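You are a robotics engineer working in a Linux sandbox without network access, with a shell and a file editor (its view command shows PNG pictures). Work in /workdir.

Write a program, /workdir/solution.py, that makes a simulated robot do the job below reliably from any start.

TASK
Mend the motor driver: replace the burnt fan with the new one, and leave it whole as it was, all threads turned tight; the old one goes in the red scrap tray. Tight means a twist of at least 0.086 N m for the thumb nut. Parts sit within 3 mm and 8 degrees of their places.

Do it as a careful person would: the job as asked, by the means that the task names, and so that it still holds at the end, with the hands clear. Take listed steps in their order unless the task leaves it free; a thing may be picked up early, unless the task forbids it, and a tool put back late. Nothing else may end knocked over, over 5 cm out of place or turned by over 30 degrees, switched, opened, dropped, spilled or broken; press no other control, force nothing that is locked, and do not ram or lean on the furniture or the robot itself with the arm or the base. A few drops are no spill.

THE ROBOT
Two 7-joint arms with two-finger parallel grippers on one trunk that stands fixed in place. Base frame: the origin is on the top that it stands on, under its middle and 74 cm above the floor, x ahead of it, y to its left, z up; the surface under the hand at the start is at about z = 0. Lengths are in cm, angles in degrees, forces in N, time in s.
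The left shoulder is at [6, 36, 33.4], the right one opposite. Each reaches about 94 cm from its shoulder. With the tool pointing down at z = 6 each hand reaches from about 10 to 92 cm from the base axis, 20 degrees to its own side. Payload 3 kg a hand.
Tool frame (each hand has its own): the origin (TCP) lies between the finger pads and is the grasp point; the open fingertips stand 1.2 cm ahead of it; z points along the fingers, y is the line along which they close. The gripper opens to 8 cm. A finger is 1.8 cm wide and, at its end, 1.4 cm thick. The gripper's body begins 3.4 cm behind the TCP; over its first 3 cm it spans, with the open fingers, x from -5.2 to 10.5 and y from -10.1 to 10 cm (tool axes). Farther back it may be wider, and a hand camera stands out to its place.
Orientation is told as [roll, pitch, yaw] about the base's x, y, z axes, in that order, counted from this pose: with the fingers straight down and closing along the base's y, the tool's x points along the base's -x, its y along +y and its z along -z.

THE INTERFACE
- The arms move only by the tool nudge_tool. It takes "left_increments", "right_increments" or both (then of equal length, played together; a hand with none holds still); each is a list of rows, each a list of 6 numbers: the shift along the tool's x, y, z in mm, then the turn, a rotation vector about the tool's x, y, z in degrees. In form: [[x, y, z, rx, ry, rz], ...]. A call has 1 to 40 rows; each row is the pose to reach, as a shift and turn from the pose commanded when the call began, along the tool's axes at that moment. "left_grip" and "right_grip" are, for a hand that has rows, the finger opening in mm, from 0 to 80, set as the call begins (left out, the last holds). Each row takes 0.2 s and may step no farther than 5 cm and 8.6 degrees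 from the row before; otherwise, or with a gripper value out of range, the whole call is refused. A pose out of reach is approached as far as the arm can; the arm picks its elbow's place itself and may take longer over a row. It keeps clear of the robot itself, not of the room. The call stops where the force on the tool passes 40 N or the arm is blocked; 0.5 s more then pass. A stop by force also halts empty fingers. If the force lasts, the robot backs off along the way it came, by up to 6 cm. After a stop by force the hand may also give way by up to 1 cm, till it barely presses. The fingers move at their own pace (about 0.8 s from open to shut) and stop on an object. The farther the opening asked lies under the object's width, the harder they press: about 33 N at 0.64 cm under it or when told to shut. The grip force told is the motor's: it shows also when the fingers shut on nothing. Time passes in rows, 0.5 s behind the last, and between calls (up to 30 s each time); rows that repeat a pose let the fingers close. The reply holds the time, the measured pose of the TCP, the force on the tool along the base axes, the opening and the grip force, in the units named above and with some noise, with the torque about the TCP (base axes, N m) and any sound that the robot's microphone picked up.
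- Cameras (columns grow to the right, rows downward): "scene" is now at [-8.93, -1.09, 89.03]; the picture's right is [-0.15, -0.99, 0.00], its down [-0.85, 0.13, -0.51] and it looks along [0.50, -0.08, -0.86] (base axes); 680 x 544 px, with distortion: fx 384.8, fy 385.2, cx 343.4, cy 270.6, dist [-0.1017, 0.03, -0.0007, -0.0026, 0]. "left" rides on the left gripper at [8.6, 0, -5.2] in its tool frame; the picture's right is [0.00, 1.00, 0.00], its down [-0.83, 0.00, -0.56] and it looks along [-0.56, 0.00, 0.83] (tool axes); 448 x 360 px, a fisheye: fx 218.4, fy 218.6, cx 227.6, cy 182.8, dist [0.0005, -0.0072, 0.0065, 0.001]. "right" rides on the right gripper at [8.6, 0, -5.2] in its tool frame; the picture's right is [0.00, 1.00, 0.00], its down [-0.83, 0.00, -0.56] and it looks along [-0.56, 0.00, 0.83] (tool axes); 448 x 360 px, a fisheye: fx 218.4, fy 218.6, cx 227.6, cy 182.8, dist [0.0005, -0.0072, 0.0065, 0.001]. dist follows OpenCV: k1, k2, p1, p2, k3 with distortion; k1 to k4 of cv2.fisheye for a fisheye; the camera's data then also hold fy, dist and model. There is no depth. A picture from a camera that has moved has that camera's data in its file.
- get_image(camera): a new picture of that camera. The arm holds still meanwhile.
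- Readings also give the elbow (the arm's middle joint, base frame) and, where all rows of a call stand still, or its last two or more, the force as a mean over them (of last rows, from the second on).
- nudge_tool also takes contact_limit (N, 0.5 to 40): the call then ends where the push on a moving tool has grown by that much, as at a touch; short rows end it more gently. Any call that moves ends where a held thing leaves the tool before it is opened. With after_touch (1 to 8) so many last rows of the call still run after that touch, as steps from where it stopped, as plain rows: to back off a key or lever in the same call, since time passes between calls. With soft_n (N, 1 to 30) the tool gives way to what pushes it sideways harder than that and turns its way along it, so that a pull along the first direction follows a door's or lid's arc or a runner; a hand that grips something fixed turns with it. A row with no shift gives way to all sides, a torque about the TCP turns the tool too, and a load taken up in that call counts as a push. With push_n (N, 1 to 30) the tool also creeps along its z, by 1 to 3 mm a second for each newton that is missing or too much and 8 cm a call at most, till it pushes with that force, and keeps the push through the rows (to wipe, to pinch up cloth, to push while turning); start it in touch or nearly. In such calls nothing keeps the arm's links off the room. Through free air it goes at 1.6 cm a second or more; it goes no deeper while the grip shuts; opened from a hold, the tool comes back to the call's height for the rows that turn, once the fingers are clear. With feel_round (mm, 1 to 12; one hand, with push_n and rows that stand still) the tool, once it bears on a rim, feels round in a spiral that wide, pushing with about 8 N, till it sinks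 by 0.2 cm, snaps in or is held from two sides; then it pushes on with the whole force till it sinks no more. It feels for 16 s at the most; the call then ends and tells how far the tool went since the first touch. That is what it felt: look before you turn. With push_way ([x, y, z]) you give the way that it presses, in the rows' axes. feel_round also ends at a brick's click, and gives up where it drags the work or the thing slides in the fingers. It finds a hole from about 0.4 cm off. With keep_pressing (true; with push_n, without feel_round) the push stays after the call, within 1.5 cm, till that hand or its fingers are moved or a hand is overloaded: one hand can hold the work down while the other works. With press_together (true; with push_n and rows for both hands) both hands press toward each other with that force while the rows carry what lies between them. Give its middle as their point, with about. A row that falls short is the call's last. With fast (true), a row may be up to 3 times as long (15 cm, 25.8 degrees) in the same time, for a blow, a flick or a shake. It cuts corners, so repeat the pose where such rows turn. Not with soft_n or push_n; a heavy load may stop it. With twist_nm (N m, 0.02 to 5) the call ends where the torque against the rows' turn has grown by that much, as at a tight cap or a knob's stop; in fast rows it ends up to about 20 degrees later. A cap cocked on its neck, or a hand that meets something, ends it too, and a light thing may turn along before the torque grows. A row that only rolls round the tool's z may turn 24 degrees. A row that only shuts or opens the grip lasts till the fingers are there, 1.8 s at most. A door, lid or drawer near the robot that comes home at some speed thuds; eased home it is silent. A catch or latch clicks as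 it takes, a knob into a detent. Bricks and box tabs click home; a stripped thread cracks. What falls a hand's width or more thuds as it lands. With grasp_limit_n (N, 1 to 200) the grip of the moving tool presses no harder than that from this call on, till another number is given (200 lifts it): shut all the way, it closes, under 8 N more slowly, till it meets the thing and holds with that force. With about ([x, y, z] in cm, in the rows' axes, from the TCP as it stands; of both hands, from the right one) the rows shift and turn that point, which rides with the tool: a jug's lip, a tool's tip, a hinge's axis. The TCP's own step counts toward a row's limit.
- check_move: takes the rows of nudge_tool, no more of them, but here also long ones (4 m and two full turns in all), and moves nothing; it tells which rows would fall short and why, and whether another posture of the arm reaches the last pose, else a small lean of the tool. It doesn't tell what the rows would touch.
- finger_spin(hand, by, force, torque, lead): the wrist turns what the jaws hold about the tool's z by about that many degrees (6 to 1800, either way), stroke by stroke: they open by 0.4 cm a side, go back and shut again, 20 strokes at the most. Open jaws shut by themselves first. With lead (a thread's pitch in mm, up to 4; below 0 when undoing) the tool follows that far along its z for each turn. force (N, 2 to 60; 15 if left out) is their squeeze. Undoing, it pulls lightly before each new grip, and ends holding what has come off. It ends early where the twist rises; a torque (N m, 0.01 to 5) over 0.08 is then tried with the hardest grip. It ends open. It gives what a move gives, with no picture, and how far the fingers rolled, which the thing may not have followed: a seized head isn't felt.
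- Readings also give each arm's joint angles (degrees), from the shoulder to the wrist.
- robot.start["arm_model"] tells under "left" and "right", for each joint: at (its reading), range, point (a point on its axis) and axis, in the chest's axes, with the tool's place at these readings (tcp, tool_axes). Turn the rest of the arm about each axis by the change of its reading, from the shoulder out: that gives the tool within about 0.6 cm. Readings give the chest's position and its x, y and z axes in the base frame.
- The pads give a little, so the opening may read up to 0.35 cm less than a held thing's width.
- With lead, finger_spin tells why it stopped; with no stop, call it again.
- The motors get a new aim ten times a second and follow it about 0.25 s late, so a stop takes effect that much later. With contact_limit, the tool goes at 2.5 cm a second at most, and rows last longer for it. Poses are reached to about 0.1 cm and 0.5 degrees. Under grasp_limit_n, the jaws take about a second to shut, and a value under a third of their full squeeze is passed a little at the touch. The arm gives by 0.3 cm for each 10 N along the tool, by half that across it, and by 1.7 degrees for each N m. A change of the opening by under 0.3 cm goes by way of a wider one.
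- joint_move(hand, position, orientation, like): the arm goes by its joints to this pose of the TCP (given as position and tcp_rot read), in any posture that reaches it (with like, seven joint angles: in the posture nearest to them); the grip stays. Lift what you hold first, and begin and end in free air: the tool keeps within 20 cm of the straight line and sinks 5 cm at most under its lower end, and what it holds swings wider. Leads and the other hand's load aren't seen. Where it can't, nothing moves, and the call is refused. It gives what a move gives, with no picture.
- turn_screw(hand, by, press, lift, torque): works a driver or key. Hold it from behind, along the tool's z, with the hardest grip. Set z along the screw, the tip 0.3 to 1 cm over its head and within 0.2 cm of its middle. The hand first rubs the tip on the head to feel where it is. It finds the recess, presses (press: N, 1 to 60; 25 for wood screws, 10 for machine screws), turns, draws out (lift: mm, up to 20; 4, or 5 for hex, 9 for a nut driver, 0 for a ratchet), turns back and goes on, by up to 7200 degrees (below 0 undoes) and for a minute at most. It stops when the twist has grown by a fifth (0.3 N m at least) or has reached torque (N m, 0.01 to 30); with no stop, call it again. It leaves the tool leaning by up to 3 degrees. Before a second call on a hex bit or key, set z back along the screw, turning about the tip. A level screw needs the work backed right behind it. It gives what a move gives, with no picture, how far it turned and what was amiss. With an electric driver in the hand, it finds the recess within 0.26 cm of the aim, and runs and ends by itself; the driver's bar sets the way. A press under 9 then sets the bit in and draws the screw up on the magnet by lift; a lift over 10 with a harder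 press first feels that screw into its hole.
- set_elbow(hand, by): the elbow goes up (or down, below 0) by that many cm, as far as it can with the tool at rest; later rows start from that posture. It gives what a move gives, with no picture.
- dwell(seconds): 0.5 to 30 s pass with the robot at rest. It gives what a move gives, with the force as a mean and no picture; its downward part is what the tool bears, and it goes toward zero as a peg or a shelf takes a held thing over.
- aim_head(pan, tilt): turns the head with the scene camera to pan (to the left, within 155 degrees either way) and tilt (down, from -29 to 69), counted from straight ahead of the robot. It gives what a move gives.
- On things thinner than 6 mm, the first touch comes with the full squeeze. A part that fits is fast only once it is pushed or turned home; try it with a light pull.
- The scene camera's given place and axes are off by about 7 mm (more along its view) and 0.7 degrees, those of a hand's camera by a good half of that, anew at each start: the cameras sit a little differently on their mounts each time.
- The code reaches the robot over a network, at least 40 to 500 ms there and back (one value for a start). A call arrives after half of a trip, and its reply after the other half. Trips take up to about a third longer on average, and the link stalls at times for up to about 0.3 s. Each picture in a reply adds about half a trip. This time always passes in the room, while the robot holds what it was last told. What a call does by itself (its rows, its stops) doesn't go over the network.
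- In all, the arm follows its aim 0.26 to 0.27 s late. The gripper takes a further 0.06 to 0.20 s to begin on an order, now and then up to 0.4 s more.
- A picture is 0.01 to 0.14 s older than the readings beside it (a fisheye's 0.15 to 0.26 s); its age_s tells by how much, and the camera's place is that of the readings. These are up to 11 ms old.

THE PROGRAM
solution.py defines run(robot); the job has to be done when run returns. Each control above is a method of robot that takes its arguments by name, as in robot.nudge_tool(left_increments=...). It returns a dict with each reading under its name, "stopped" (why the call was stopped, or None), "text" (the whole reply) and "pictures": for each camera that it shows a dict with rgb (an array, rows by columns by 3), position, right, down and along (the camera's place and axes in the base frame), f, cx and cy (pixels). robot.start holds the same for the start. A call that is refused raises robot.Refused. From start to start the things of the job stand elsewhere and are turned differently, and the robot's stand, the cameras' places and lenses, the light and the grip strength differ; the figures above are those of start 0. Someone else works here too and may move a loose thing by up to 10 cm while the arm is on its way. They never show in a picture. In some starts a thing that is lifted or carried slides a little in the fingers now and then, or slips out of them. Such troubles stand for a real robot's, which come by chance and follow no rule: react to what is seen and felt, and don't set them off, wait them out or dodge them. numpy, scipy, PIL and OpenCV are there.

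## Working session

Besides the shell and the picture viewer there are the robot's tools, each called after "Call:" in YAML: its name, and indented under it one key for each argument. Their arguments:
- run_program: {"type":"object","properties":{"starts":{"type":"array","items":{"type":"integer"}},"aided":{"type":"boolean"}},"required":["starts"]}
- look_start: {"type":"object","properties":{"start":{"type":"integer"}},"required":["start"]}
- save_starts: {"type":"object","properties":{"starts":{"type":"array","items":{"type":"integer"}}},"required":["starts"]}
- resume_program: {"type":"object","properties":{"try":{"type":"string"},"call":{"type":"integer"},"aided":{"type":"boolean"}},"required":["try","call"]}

Start 0 reads:
time_s: 0.0
left_position: [55.41, 8.0, 28.78]
left_tcp_rot: [0.0, 0.0, 0.0]
left_ft_force: [0.2, 0.1, 0.4]
left_ft_torque: [0.02, 0.01, -0.01]
left_finger_gap: 8.01
left_finger_force: 0.1
left_joint angles: [23.2, 6.0, 6.5, 117.8, -0.8, 56.2, 30.1]
left_elbow: [16.08, 30.68, 64.21]
right_position: [52.52, -37.7, 35.95]
right_tcp_rot: [-0.2, 0.1, 0.1]
right_ft_force: [0.0, 0.5, -0.1]
right_ft_torque: [-0.04, 0.01, 0.03]
right_finger_gap: 8.0
right_finger_force: 0.0
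right_joint angles: [-3.7, -15.3, 1.5, 131.2, 0.3, 64.1, -2.4]
right_elbow: [5.83, -35.88, 66.07]
chest position: [0.02, 0.0, 33.39]
chest axes: [[1.0, 0.0, 0.0], [0.0, 1.0, 0.0], [0.0, 0.0, 1.0]]
head pan, tilt: [-8.8, 59.4]
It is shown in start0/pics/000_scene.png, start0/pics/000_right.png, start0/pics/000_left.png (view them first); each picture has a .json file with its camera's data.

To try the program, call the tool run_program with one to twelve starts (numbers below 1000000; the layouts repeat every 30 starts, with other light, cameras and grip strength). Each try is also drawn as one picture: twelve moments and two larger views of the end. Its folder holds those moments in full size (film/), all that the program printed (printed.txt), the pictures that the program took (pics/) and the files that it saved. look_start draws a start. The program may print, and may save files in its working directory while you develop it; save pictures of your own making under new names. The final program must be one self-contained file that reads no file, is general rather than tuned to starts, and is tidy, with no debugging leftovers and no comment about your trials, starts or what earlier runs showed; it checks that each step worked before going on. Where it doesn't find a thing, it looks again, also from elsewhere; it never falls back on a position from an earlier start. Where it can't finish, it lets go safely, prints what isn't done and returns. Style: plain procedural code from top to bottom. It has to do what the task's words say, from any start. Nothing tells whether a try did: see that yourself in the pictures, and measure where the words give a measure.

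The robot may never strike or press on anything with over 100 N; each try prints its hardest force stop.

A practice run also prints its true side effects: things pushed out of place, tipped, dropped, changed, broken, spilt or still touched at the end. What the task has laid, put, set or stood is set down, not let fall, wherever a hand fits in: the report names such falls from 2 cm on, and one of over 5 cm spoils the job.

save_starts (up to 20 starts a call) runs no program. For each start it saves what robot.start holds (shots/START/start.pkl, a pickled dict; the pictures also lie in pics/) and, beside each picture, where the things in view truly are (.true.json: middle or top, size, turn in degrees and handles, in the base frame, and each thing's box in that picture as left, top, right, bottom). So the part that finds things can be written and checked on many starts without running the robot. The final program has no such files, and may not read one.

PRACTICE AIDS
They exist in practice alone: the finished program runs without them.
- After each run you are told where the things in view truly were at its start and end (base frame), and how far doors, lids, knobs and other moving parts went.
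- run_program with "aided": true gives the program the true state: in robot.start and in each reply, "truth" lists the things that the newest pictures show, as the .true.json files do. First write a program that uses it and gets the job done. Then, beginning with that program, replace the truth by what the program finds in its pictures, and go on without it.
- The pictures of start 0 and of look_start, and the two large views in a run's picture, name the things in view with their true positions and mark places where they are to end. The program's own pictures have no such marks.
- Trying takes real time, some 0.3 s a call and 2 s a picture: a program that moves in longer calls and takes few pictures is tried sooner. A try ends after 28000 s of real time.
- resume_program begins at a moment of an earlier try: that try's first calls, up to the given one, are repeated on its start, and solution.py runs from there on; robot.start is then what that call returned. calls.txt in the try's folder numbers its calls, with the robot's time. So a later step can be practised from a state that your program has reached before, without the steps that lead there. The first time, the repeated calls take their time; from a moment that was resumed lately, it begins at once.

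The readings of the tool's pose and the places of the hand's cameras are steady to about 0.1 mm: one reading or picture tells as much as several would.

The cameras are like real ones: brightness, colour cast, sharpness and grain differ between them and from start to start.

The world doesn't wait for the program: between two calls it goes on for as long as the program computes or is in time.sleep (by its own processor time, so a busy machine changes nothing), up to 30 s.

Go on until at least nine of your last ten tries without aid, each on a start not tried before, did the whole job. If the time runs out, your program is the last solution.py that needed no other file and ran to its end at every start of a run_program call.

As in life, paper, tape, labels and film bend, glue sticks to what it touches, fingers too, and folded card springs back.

```bash
cd /workdir; ls -laR . | head -50; for f in start0/pics/*.json; do echo $f; cat $f; echo; done
```

```text
.:
total 16
drwxr-xr-x  4 agent agent 4096 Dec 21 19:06 .
drwxr-xr-x 22 root  root  4096 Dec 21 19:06 ..
drwxr-xr-x  2 agent agent 4096 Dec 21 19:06 pics
drwxr-xr-x  3 agent agent 4096 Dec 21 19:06 start0

./pics:
total 8
drwxr-xr-x 2 agent agent 4096 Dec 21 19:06 .
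drwxr-xr-x 4 agent agent 4096 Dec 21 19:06 ..

./start0:
total 12
drwxr-xr-x 3 agent agent 4096 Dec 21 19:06 .
drwxr-xr-x 4 agent agent 4096 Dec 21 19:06 ..
drwxr-xr-x 2 agent agent 4096 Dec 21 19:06 pics

./start0/pics:
total 852
drwxr-xr-x 2 agent agent   4096 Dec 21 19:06 .
drwxr-xr-x 3 agent agent   4096 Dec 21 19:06 ..
-rw-r--r-- 1 agent agent    268 Jan  1  1970 000_left.json
-rw-r--r-- 1 agent agent 197485 Jan  1  1970 000_left.png
-rw-r--r-- 1 agent agent    268 Jan  1  1970 000_right.json
-rw-r--r-- 1 agent agent 195528 Jan  1  1970 000_right.png
-rw-r--r-- 1 agent agent    274 Jan  1  1970 000_scene.json
-rw-r--r-- 1 agent agent 450827 Jan  1  1970 000_scene.png
start0/pics/000_left.json
{"position": [46.75, 7.95, 33.98], "right": [-0.0001, 1.0, -0.0002], "down": [0.8266, 0.0002, 0.5629], "along": [0.5629, -0.0001, -0.8266], "f": 218.4, "cx": 227.6, "cy": 182.8, "fy": 218.6, "dist": [0.0005, -0.0072, 0.0065, 0.001], "model": "fisheye", "age_s": 0.175}
start0/pics/000_right.json
{"position": [43.86, -37.7, 41.12], "right": [-0.0009, 1.0, -0.0031], "down": [0.8273, 0.0025, 0.5616], "along": [0.5616, -0.002, -0.8273], "f": 218.4, "cx": 227.6, "cy": 182.8, "fy": 218.6, "dist": [0.0005, -0.0072, 0.0065, 0.001], "model": "fisheye", "age_s": 0.179}
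start0/pics/000_scene.json
{"position": [-8.93, -1.09, 89.03], "right": [-0.1524, -0.9883, 0.0], "down": [-0.8503, 0.1311, -0.5098], "along": [0.5038, -0.0777, -0.8603], "f": 384.8, "cx": 343.4, "cy": 270.6, "fy": 385.2, "dist": [-0.1017, 0.03, -0.0007, -0.0026, 0], "model": "radial", "age_s": 0.036}
```

View /workdir/start0/pics/000_scene.png

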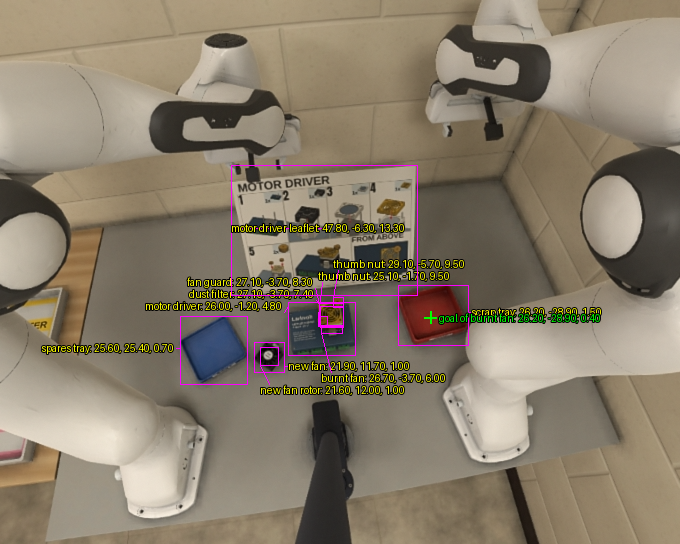

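View /workdir/start0/pics/000_right.png

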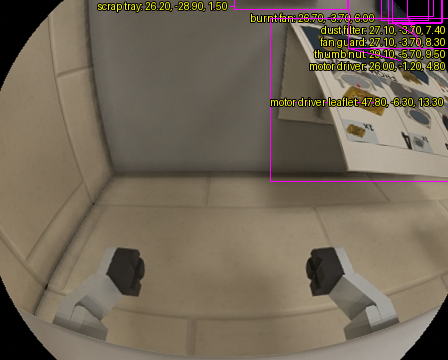

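View /workdir/start0/pics/000_left.png

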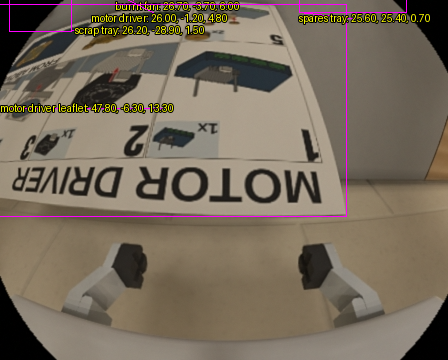

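Call:
save_starts:
  starts: [0,1,2,3,4,5,6,7,8,9,10,11,12,13,14,15,16,17,18,19]

```text
shots/0: start.pkl, pics/000_scene.true.json, pics/000_right.true.json, pics/000_left.true.json
shots/1: start.pkl, pics/000_scene.true.json, pics/000_right.true.json, pics/000_left.true.json
shots/2: start.pkl, pics/000_scene.true.json, pics/000_right.true.json, pics/000_left.true.json
shots/3: start.pkl, pics/000_scene.true.json, pics/000_right.true.json, pics/000_left.true.json
shots/4: start.pkl, pics/000_scene.true.json, pics/000_right.true.json, pics/000_left.true.json
shots/5: start.pkl, pics/000_scene.true.json, pics/000_right.true.json, pics/000_left.true.json
shots/6: start.pkl, pics/000_scene.true.json, pics/000_right.true.json, pics/000_left.true.json
shots/7: start.pkl, pics/000_scene.true.json, pics/000_right.true.json, pics/000_left.true.json
shots/8: start.pkl, pics/000_scene.true.json, pics/000_right.true.json, pics/000_left.true.json
shots/9: start.pkl, pics/000_scene.true.json, pics/000_right.true.json, pics/000_left.true.json
shots/10: start.pkl, pics/000_scene.true.json, pics/000_right.true.json, pics/000_left.true.json
shots/11: start.pkl, pics/000_scene.true.json, pics/000_right.true.json, pics/000_left.true.json
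shots/12: start.pkl, pics/000_scene.true.json, pics/000_right.true.json, pics/000_left.true.json
shots/13: start.pkl, pics/000_scene.true.json, pics/000_right.true.json, pics/000_left.true.json
shots/14: start.pkl, pics/000_scene.true.json, pics/000_right.true.json, pics/000_left.true.json
shots/15: start.pkl, pics/000_scene.true.json, pics/000_right.true.json, pics/000_left.true.json
shots/16: start.pkl, pics/000_scene.true.json, pics/000_right.true.json, pics/000_left.true.json
shots/17: start.pkl, pics/000_scene.true.json, pics/000_right.true.json, pics/000_left.true.json
shots/18: start.pkl, pics/000_scene.true.json, pics/000_right.true.json, pics/000_left.true.json
shots/19: start.pkl, pics/000_scene.true.json, pics/000_right.true.json, pics/000_left.true.json
```

```bash
cd /workdir; ls -R shots | head -40; nproc; free -g; python3 -c "import cv2, scipy, numpy; print(cv2.__version__, scipy.__version__, numpy.__version__)"; pip list 2>/dev/null
```

```text
shots:
0
1
10
11
12
13
14
15
16
17
18
19
2
3
4
5
6
7
8
9

shots/0:
pics
start.pkl

shots/0/pics:
000_left.json
000_left.png
000_left.true.json
000_right.json
000_right.png
000_right.true.json
000_scene.json
000_scene.png
000_scene.true.json

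shots/1:
pics
start.pkl
2
               total        used        free      shared  buff/cache   available
Mem:               3           0           3           0           0           3
Swap:              0           0           0
4.12.0 1.16.1 2.3.5
```

```bash
cd /workdir; cat shots/0/pics/000_scene.true.json; echo; python3 -c "
import pickle
d=pickle.load(open('shots/0/start.pkl','rb'))
for k,v in d.items():
    if k=='pictures':
        for c,p in v.items(): print(c,{a:(b if a!='rgb' else b.shape) for a,b in p.items()})
    else: print(k,':',v)
"
```

```text
{"time_s": 0.0, "things": [{"name": "new fan", "centre": [21.9, 11.7, 1.0], "size": [5.0, 5.8, 2.0], "yaw": 51.0, "tilt": 0, "foot_top_z": [0.0, 2.0], "box": [254, 342, 284, 372]}, {"name": "dust filter", "centre": [27.1, -3.7, 7.4], "size": [5.0, 5.0, 0.9], "yaw": -90.0, "tilt": 0, "foot_top_z": [7.0, 7.9], "box": [320, 306, 343, 327]}, {"name": "fan guard", "centre": [27.1, -3.7, 8.3], "size": [5.0, 5.0, 0.9], "yaw": -90.0, "tilt": 0, "foot_top_z": [7.9, 8.8], "box": [319, 303, 343, 326]}, {"name": "thumb nut", "centre": [25.1, -1.7, 9.5], "size": [2.0, 2.0, 1.4], "yaw": -90.0, "tilt": 0, "foot_top_z": [8.8, 10.2], "box": [318, 316, 327, 326]}, {"name": "thumb nut", "centre": [29.1, -5.7, 9.5], "size": [2.0, 2.0, 1.4], "yaw": -90.0, "tilt": 0, "foot_top_z": [8.8, 10.2], "box": [333, 297, 343, 307]}, {"name": "burnt fan", "centre": [26.7, -3.7, 6.0], "size": [5.0, 5.8, 2.0], "yaw": -90.0, "tilt": 0, "foot_top_z": [5.0, 7.0], "box": [321, 325, 342, 333]}, {"name": "red scrap tray", "top": [26.2, -28.9, 0.4], "size": [13.4, 11.9], "yaw": -84.0}, {"name": "motor driver leaflet", "centre": [47.8, -6.3, 13.3], "size": [42.0, 19.3, 26.5], "yaw": -92.0, "tilt": 0, "foot_top_z": [0.0, 26.5], "box": [231, 165, 417, 295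]}, {"name": "motor driver", "centre": [26.0, -1.2, 4.8], "size": [15.0, 10.6, 9.6], "yaw": -90.0, "tilt": 0, "foot_top_z": [0.0, 9.6], "box": [288, 302, 355, 355]}, {"name": "new fan rotor", "centre": [21.6, 12.0, 1.0], "moves": "turns", "axis": [0.0, 0.0, 1.0], "pivot": [21.6, 12.0, 1.0], "now": -0.0, "shut_open": [0.0, 360.0], "box": [260, 347, 278, 365]}, {"name": "spares tray", "centre": [25.6, 25.4, 0.7], "size": [12.5, 12.5, 1.4], "yaw": -65.0, "tilt": 0, "foot_top_z": [0.0, 1.4], "box": [180, 316, 247, 384]}, {"name": "scrap tray", "centre": [26.2, -28.9, 1.5], "size": [14.0, 12.5, 3.0], "yaw": -84.0, "tilt": 0, "foot_top_z": [0.0, 3.0], "box": [398, 285, 468, 345]}]}
stopped : None
text : time_s: 0.0
left_position: [55.41, 8.0, 28.78]
left_tcp_rot: [0.0, 0.0, 0.0]
left_ft_force: [0.2, 0.1, 0.4]
left_ft_torque: [0.02, 0.01, -0.01]
left_finger_gap: 8.01
left_finger_force: 0.1
left_joint angles: [23.2, 6.0, 6.5, 117.8, -0.8, 56.2, 30.1]
left_elbow: [16.08, 30.68, 64.21]
right_position: [52.52, -37.7, 35.95]
right_tcp_rot: [-0.2, 0.1, 0.1]
right_ft_force: [0.0, 0.5, -0.1]
right_ft_torque: [-0.04, 0.01, 0.03]
right_finger_gap: 8.0
right_finger_force: 0.0
right_joint angles: [-3.7, -15.3, 1.5, 131.2, 0.3, 64.1, -2.4]
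right_elbow: [5.83, -35.88, 66.07]
chest position: [0.02, 0.0, 33.39]
chest axes: [[1.0, 0.0, 0.0], [0.0, 1.0, 0.0], [0.0, 0.0, 1.0]]
head pan, tilt: [-8.8, 59.4]
time_s : 0.0
left_position : [55.41, 8.0, 28.78]
left_tcp_rot : [0.0, 0.0, 0.0]
left_ft_force : [0.2, 0.1, 0.4]
left_ft_torque : [0.02, 0.01, -0.01]
left_finger_gap : 8.01
left_finger_force : 0.1
left_joint angles : [23.2, 6.0, 6.5, 117.8, -0.8, 56.2, 30.1]
left_elbow : [16.08, 30.68, 64.21]
right_position : [52.52, -37.7, 35.95]
right_tcp_rot : [-0.2, 0.1, 0.1]
right_ft_force : [0.0, 0.5, -0.1]
right_ft_torque : [-0.04, 0.01, 0.03]
right_finger_gap : 8.0
right_finger_force : 0.0
right_joint angles : [-3.7, -15.3, 1.5, 131.2, 0.3, 64.1, -2.4]
right_elbow : [5.83, -35.88, 66.07]
chest position : [0.02, 0.0, 33.39]
chest axes : [[1.0, 0.0, 0.0], [0.0, 1.0, 0.0], [0.0, 0.0, 1.0]]
head pan, tilt : [-8.8, 59.4]
scene {'position': array([-8.93, -1.09, 89.03]), 'right': array([-0.1524, -0.9883,  0.    ]), 'down': array([-0.8503,  0.1311, -0.5098]), 'along': array([ 0.5038, -0.0777, -0.8603]), 'f': 384.8, 'cx': 343.4, 'cy': 270.6, 'fy': 385.2, 'dist': array([-0.1017,  0.03  , -0.0007, -0.0026,  0.    ]), 'model': 'radial', 'age_s': 0.036, 'rgb': (544, 680, 3)}
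right {'position': array([ 43.86, -37.7 ,  41.12]), 'right': array([-9.0e-04,  1.0e+00, -3.1e-03]), 'down': array([0.8273, 0.0025, 0.5616]), 'along': array([ 0.5616, -0.002 , -0.8273]), 'f': 218.4, 'cx': 227.6, 'cy': 182.8, 'fy': 218.6, 'dist': array([ 0.0005, -0.0072,  0.0065,  0.001 ]), 'model': 'fisheye', 'age_s': 0.179, 'rgb': (360, 448, 3)}
left {'position': array([46.75,  7.95, 33.98]), 'right': array([-1.e-04,  1.e+00, -2.e-04]), 'down': array([8.266e-01, 2.000e-04, 5.629e-01]), 'along': array([ 5.629e-01, -1.000e-04, -8.266e-01]), 'f': 218.4, 'cx': 227.6, 'cy': 182.8, 'fy': 218.6, 'dist': array([ 0.0005, -0.0072,  0.0065,  0.001 ]), 'model': 'fisheye', 'age_s': 0.175, 'rgb': (360, 448, 3)}
arm_model : {'left': {'at': [23.2, 6.0, 6.5, 117.83, -0.81, 56.21, 30.12], 'range': [[-164.0, 164.0], [-99.0, 99.0], [-164.0, 164.0], [6.0, 174.0], [-164.0, 164.0], [-33.0, 179.0], [-209.0, 119.0]], 'point': [[6.0, 36.0, 0.0], [6.0, 36.0, 0.0], [9.04, 34.7, 31.43], [16.16, 30.63, 30.57], [47.79, 12.42, 16.07], [47.79, 12.42, 16.07], [55.41, 8.0, 5.37]], 'axis': [[0.0, 0.0, -1.0], [0.3939, 0.9192, 0.0], [-0.0961, 0.0412, -0.9945], [0.4949, 0.8689, -0.0118], [-0.7189, 0.417, 0.5561], [0.5017, 0.865, -0.0001], [0.0001, 0.0, 1.0]], 'slides': [False, False, False, False, False, False, False], 'tcp': [55.41, 8.0, -4.63], 'tool_axes': [[-1.0, 0.0, 0.0001], [0.0, 1.0, 0.0], [-0.0001, 0.0, -1.0]]}, 'right': {'at': [-3.66, -15.26, 1.53, 131.23, 0.27, 64.11, -2.37], 'range': [[-164.0, 164.0], [-99.0, 99.0], [-164.0, 164.0], [6.0, 174.0], [-164.0, 164.0], [-33.0, 179.0], [-209.0, 119.0]], 'point': [[6.0, -36.0, 0.0], [6.0, -36.0, 0.0], [-2.3, -35.47, 30.49], [5.65, -35.76, 32.66], [43.76, -37.28, 23.26], [43.76, -37.28, 23.26], [52.54, -37.66, 12.55]], 'axis': [[0.0, 0.0, 1.0], [0.0639, 0.998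, 0.0], [-0.2626, 0.0168, 0.9647], [0.0381, 0.9993, -0.007], [0.8982, -0.0373, -0.4379], [0.0402, 0.9992, -0.0028], [-0.0015, -0.0027, -1.0]], 'slides': [False, False, False, False, False, False, False], 'tcp': [52.52, -37.69, 2.55], 'tool_axes': [[-1.0, -0.0013, 0.0015], [-0.0013, 1.0, -0.0027], [-0.0015, -0.0027, -1.0]]}}
```

```bash
cd /workdir; python3 -c "
import cv2, numpy as np
for g in range(5):
    ims=[]
    for s in range(4*g,4*g+4):
        im=cv2.imread(f'shots/{s}/pics/000_scene.png')
        cv2.putText(im,str(s),(10,30),0,1,(0,255,255),2)
        ims.append(cv2.resize(im,(680,544)))
    cv2.imwrite(f'/tmp/m{g}.png',np.vstack([np.hstack(ims[:2]),np.hstack(ims[2:])]))
im=cv2.imread('shots/0/pics/000_scene.png')
cv2.imwrite('/tmp/z.png',cv2.resize(im[150:400,170:480],None,fx=4,fy=4,interpolation=cv2.INTER_CUBIC))
"
```

```text
(no output)
```

View /tmp/z.png

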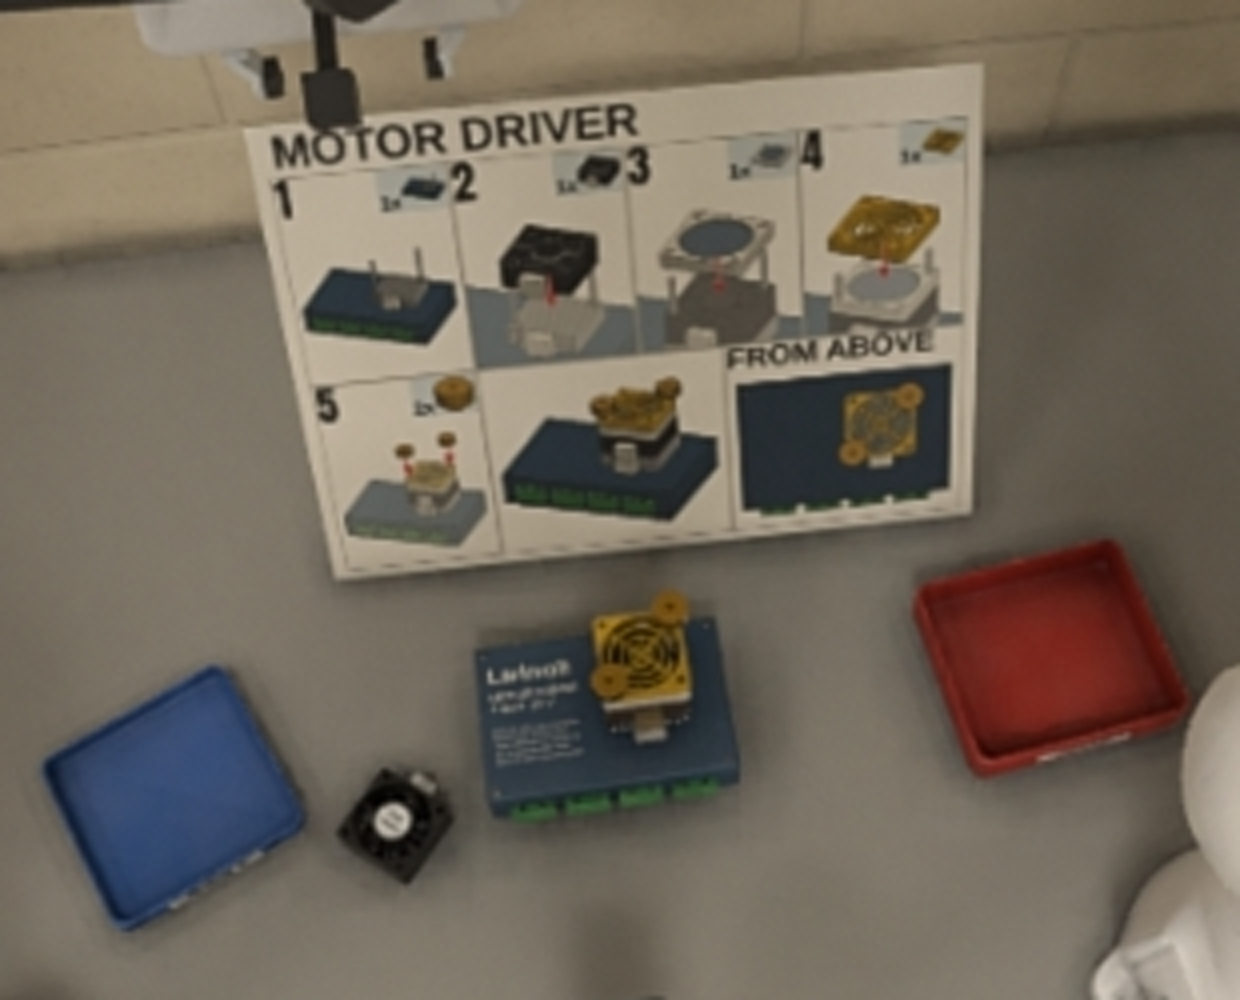

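View /tmp/m0.png

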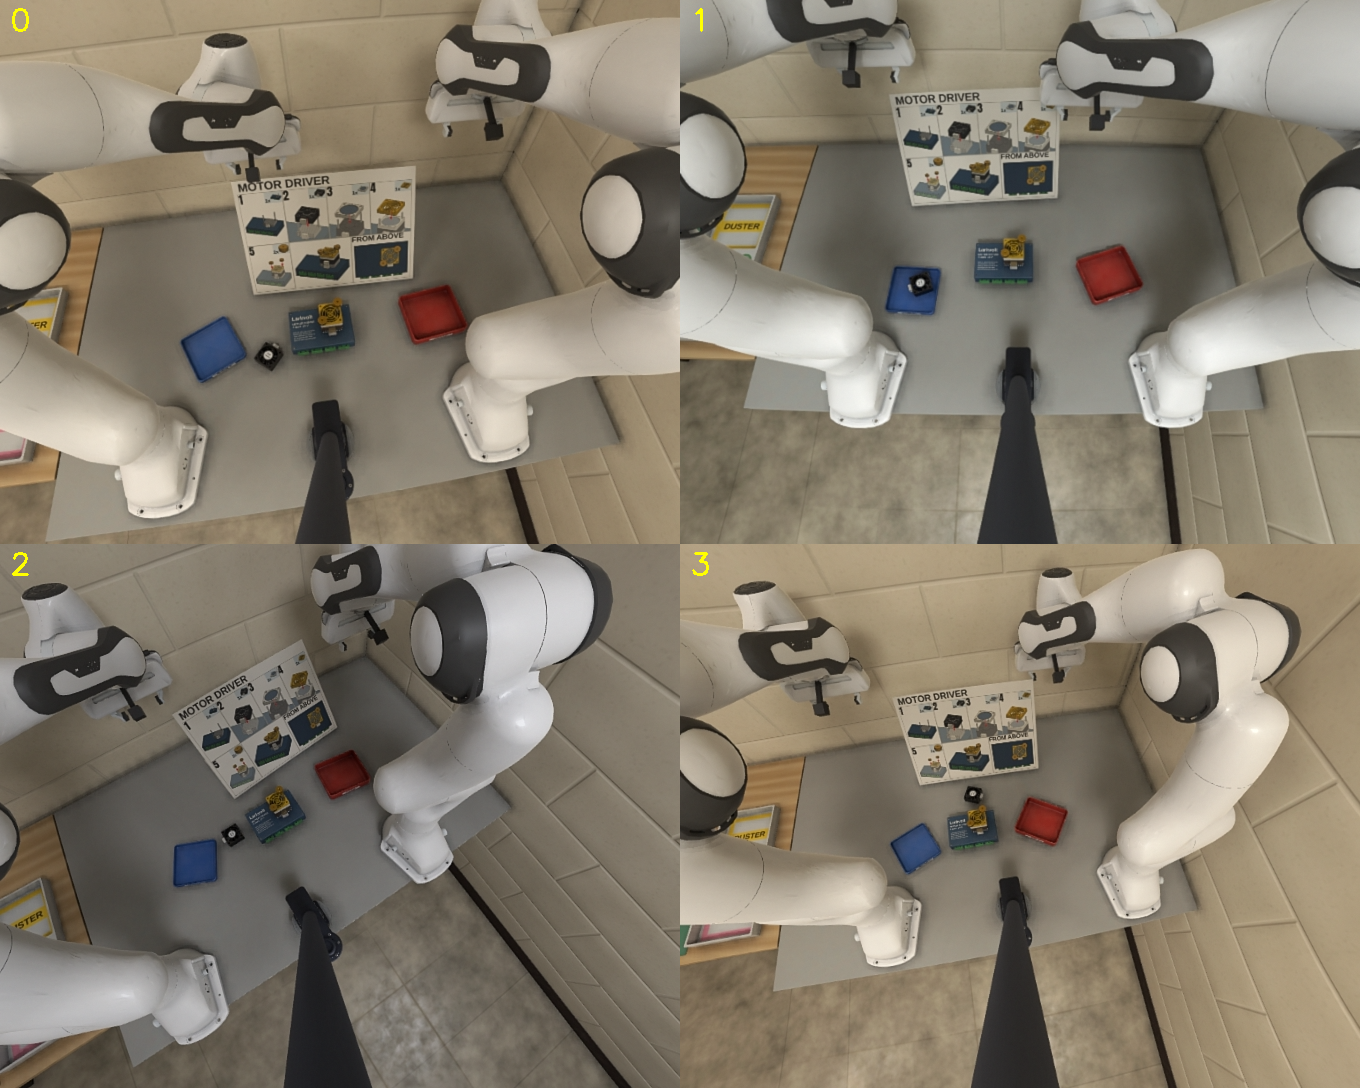

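Call:
save_starts:
  starts: [20,21,22,23,24,25,26,27,28,29,30,31,32,33,34,35,36,37,38,39]

```text
shots/20: start.pkl, pics/000_scene.true.json, pics/000_right.true.json, pics/000_left.true.json
shots/21: start.pkl, pics/000_scene.true.json, pics/000_right.true.json, pics/000_left.true.json
shots/22: start.pkl, pics/000_scene.true.json, pics/000_right.true.json, pics/000_left.true.json
shots/23: start.pkl, pics/000_scene.true.json, pics/000_right.true.json, pics/000_left.true.json
shots/24: start.pkl, pics/000_scene.true.json, pics/000_right.true.json, pics/000_left.true.json
shots/25: start.pkl, pics/000_scene.true.json, pics/000_right.true.json, pics/000_left.true.json
shots/26: start.pkl, pics/000_scene.true.json, pics/000_right.true.json, pics/000_left.true.json
shots/27: start.pkl, pics/000_scene.true.json, pics/000_right.true.json, pics/000_left.true.json
shots/28: start.pkl, pics/000_scene.true.json, pics/000_right.true.json, pics/000_left.true.json
shots/29: start.pkl, pics/000_scene.true.json, pics/000_right.true.json, pics/000_left.true.json
shots/30: start.pkl, pics/000_scene.true.json, pics/000_right.true.json, pics/000_left.true.json
shots/31: start.pkl, pics/000_scene.true.json, pics/000_right.true.json, pics/000_left.true.json
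shots/32: start.pkl, pics/000_scene.true.json, pics/000_right.true.json, pics/000_left.true.json
shots/33: start.pkl, pics/000_scene.true.json, pics/000_right.true.json, pics/000_left.true.json
shots/34: start.pkl, pics/000_scene.true.json, pics/000_right.true.json, pics/000_left.true.json
shots/35: start.pkl, pics/000_scene.true.json, pics/000_right.true.json, pics/000_left.true.json
shots/36: start.pkl, pics/000_scene.true.json, pics/000_right.true.json, pics/000_left.true.json
shots/37: start.pkl, pics/000_scene.true.json, pics/000_right.true.json, pics/000_left.true.json
shots/38: start.pkl, pics/000_scene.true.json, pics/000_right.true.json, pics/000_left.true.json
shots/39: start.pkl, pics/000_scene.true.json, pics/000_right.true.json, pics/000_left.true.json
```

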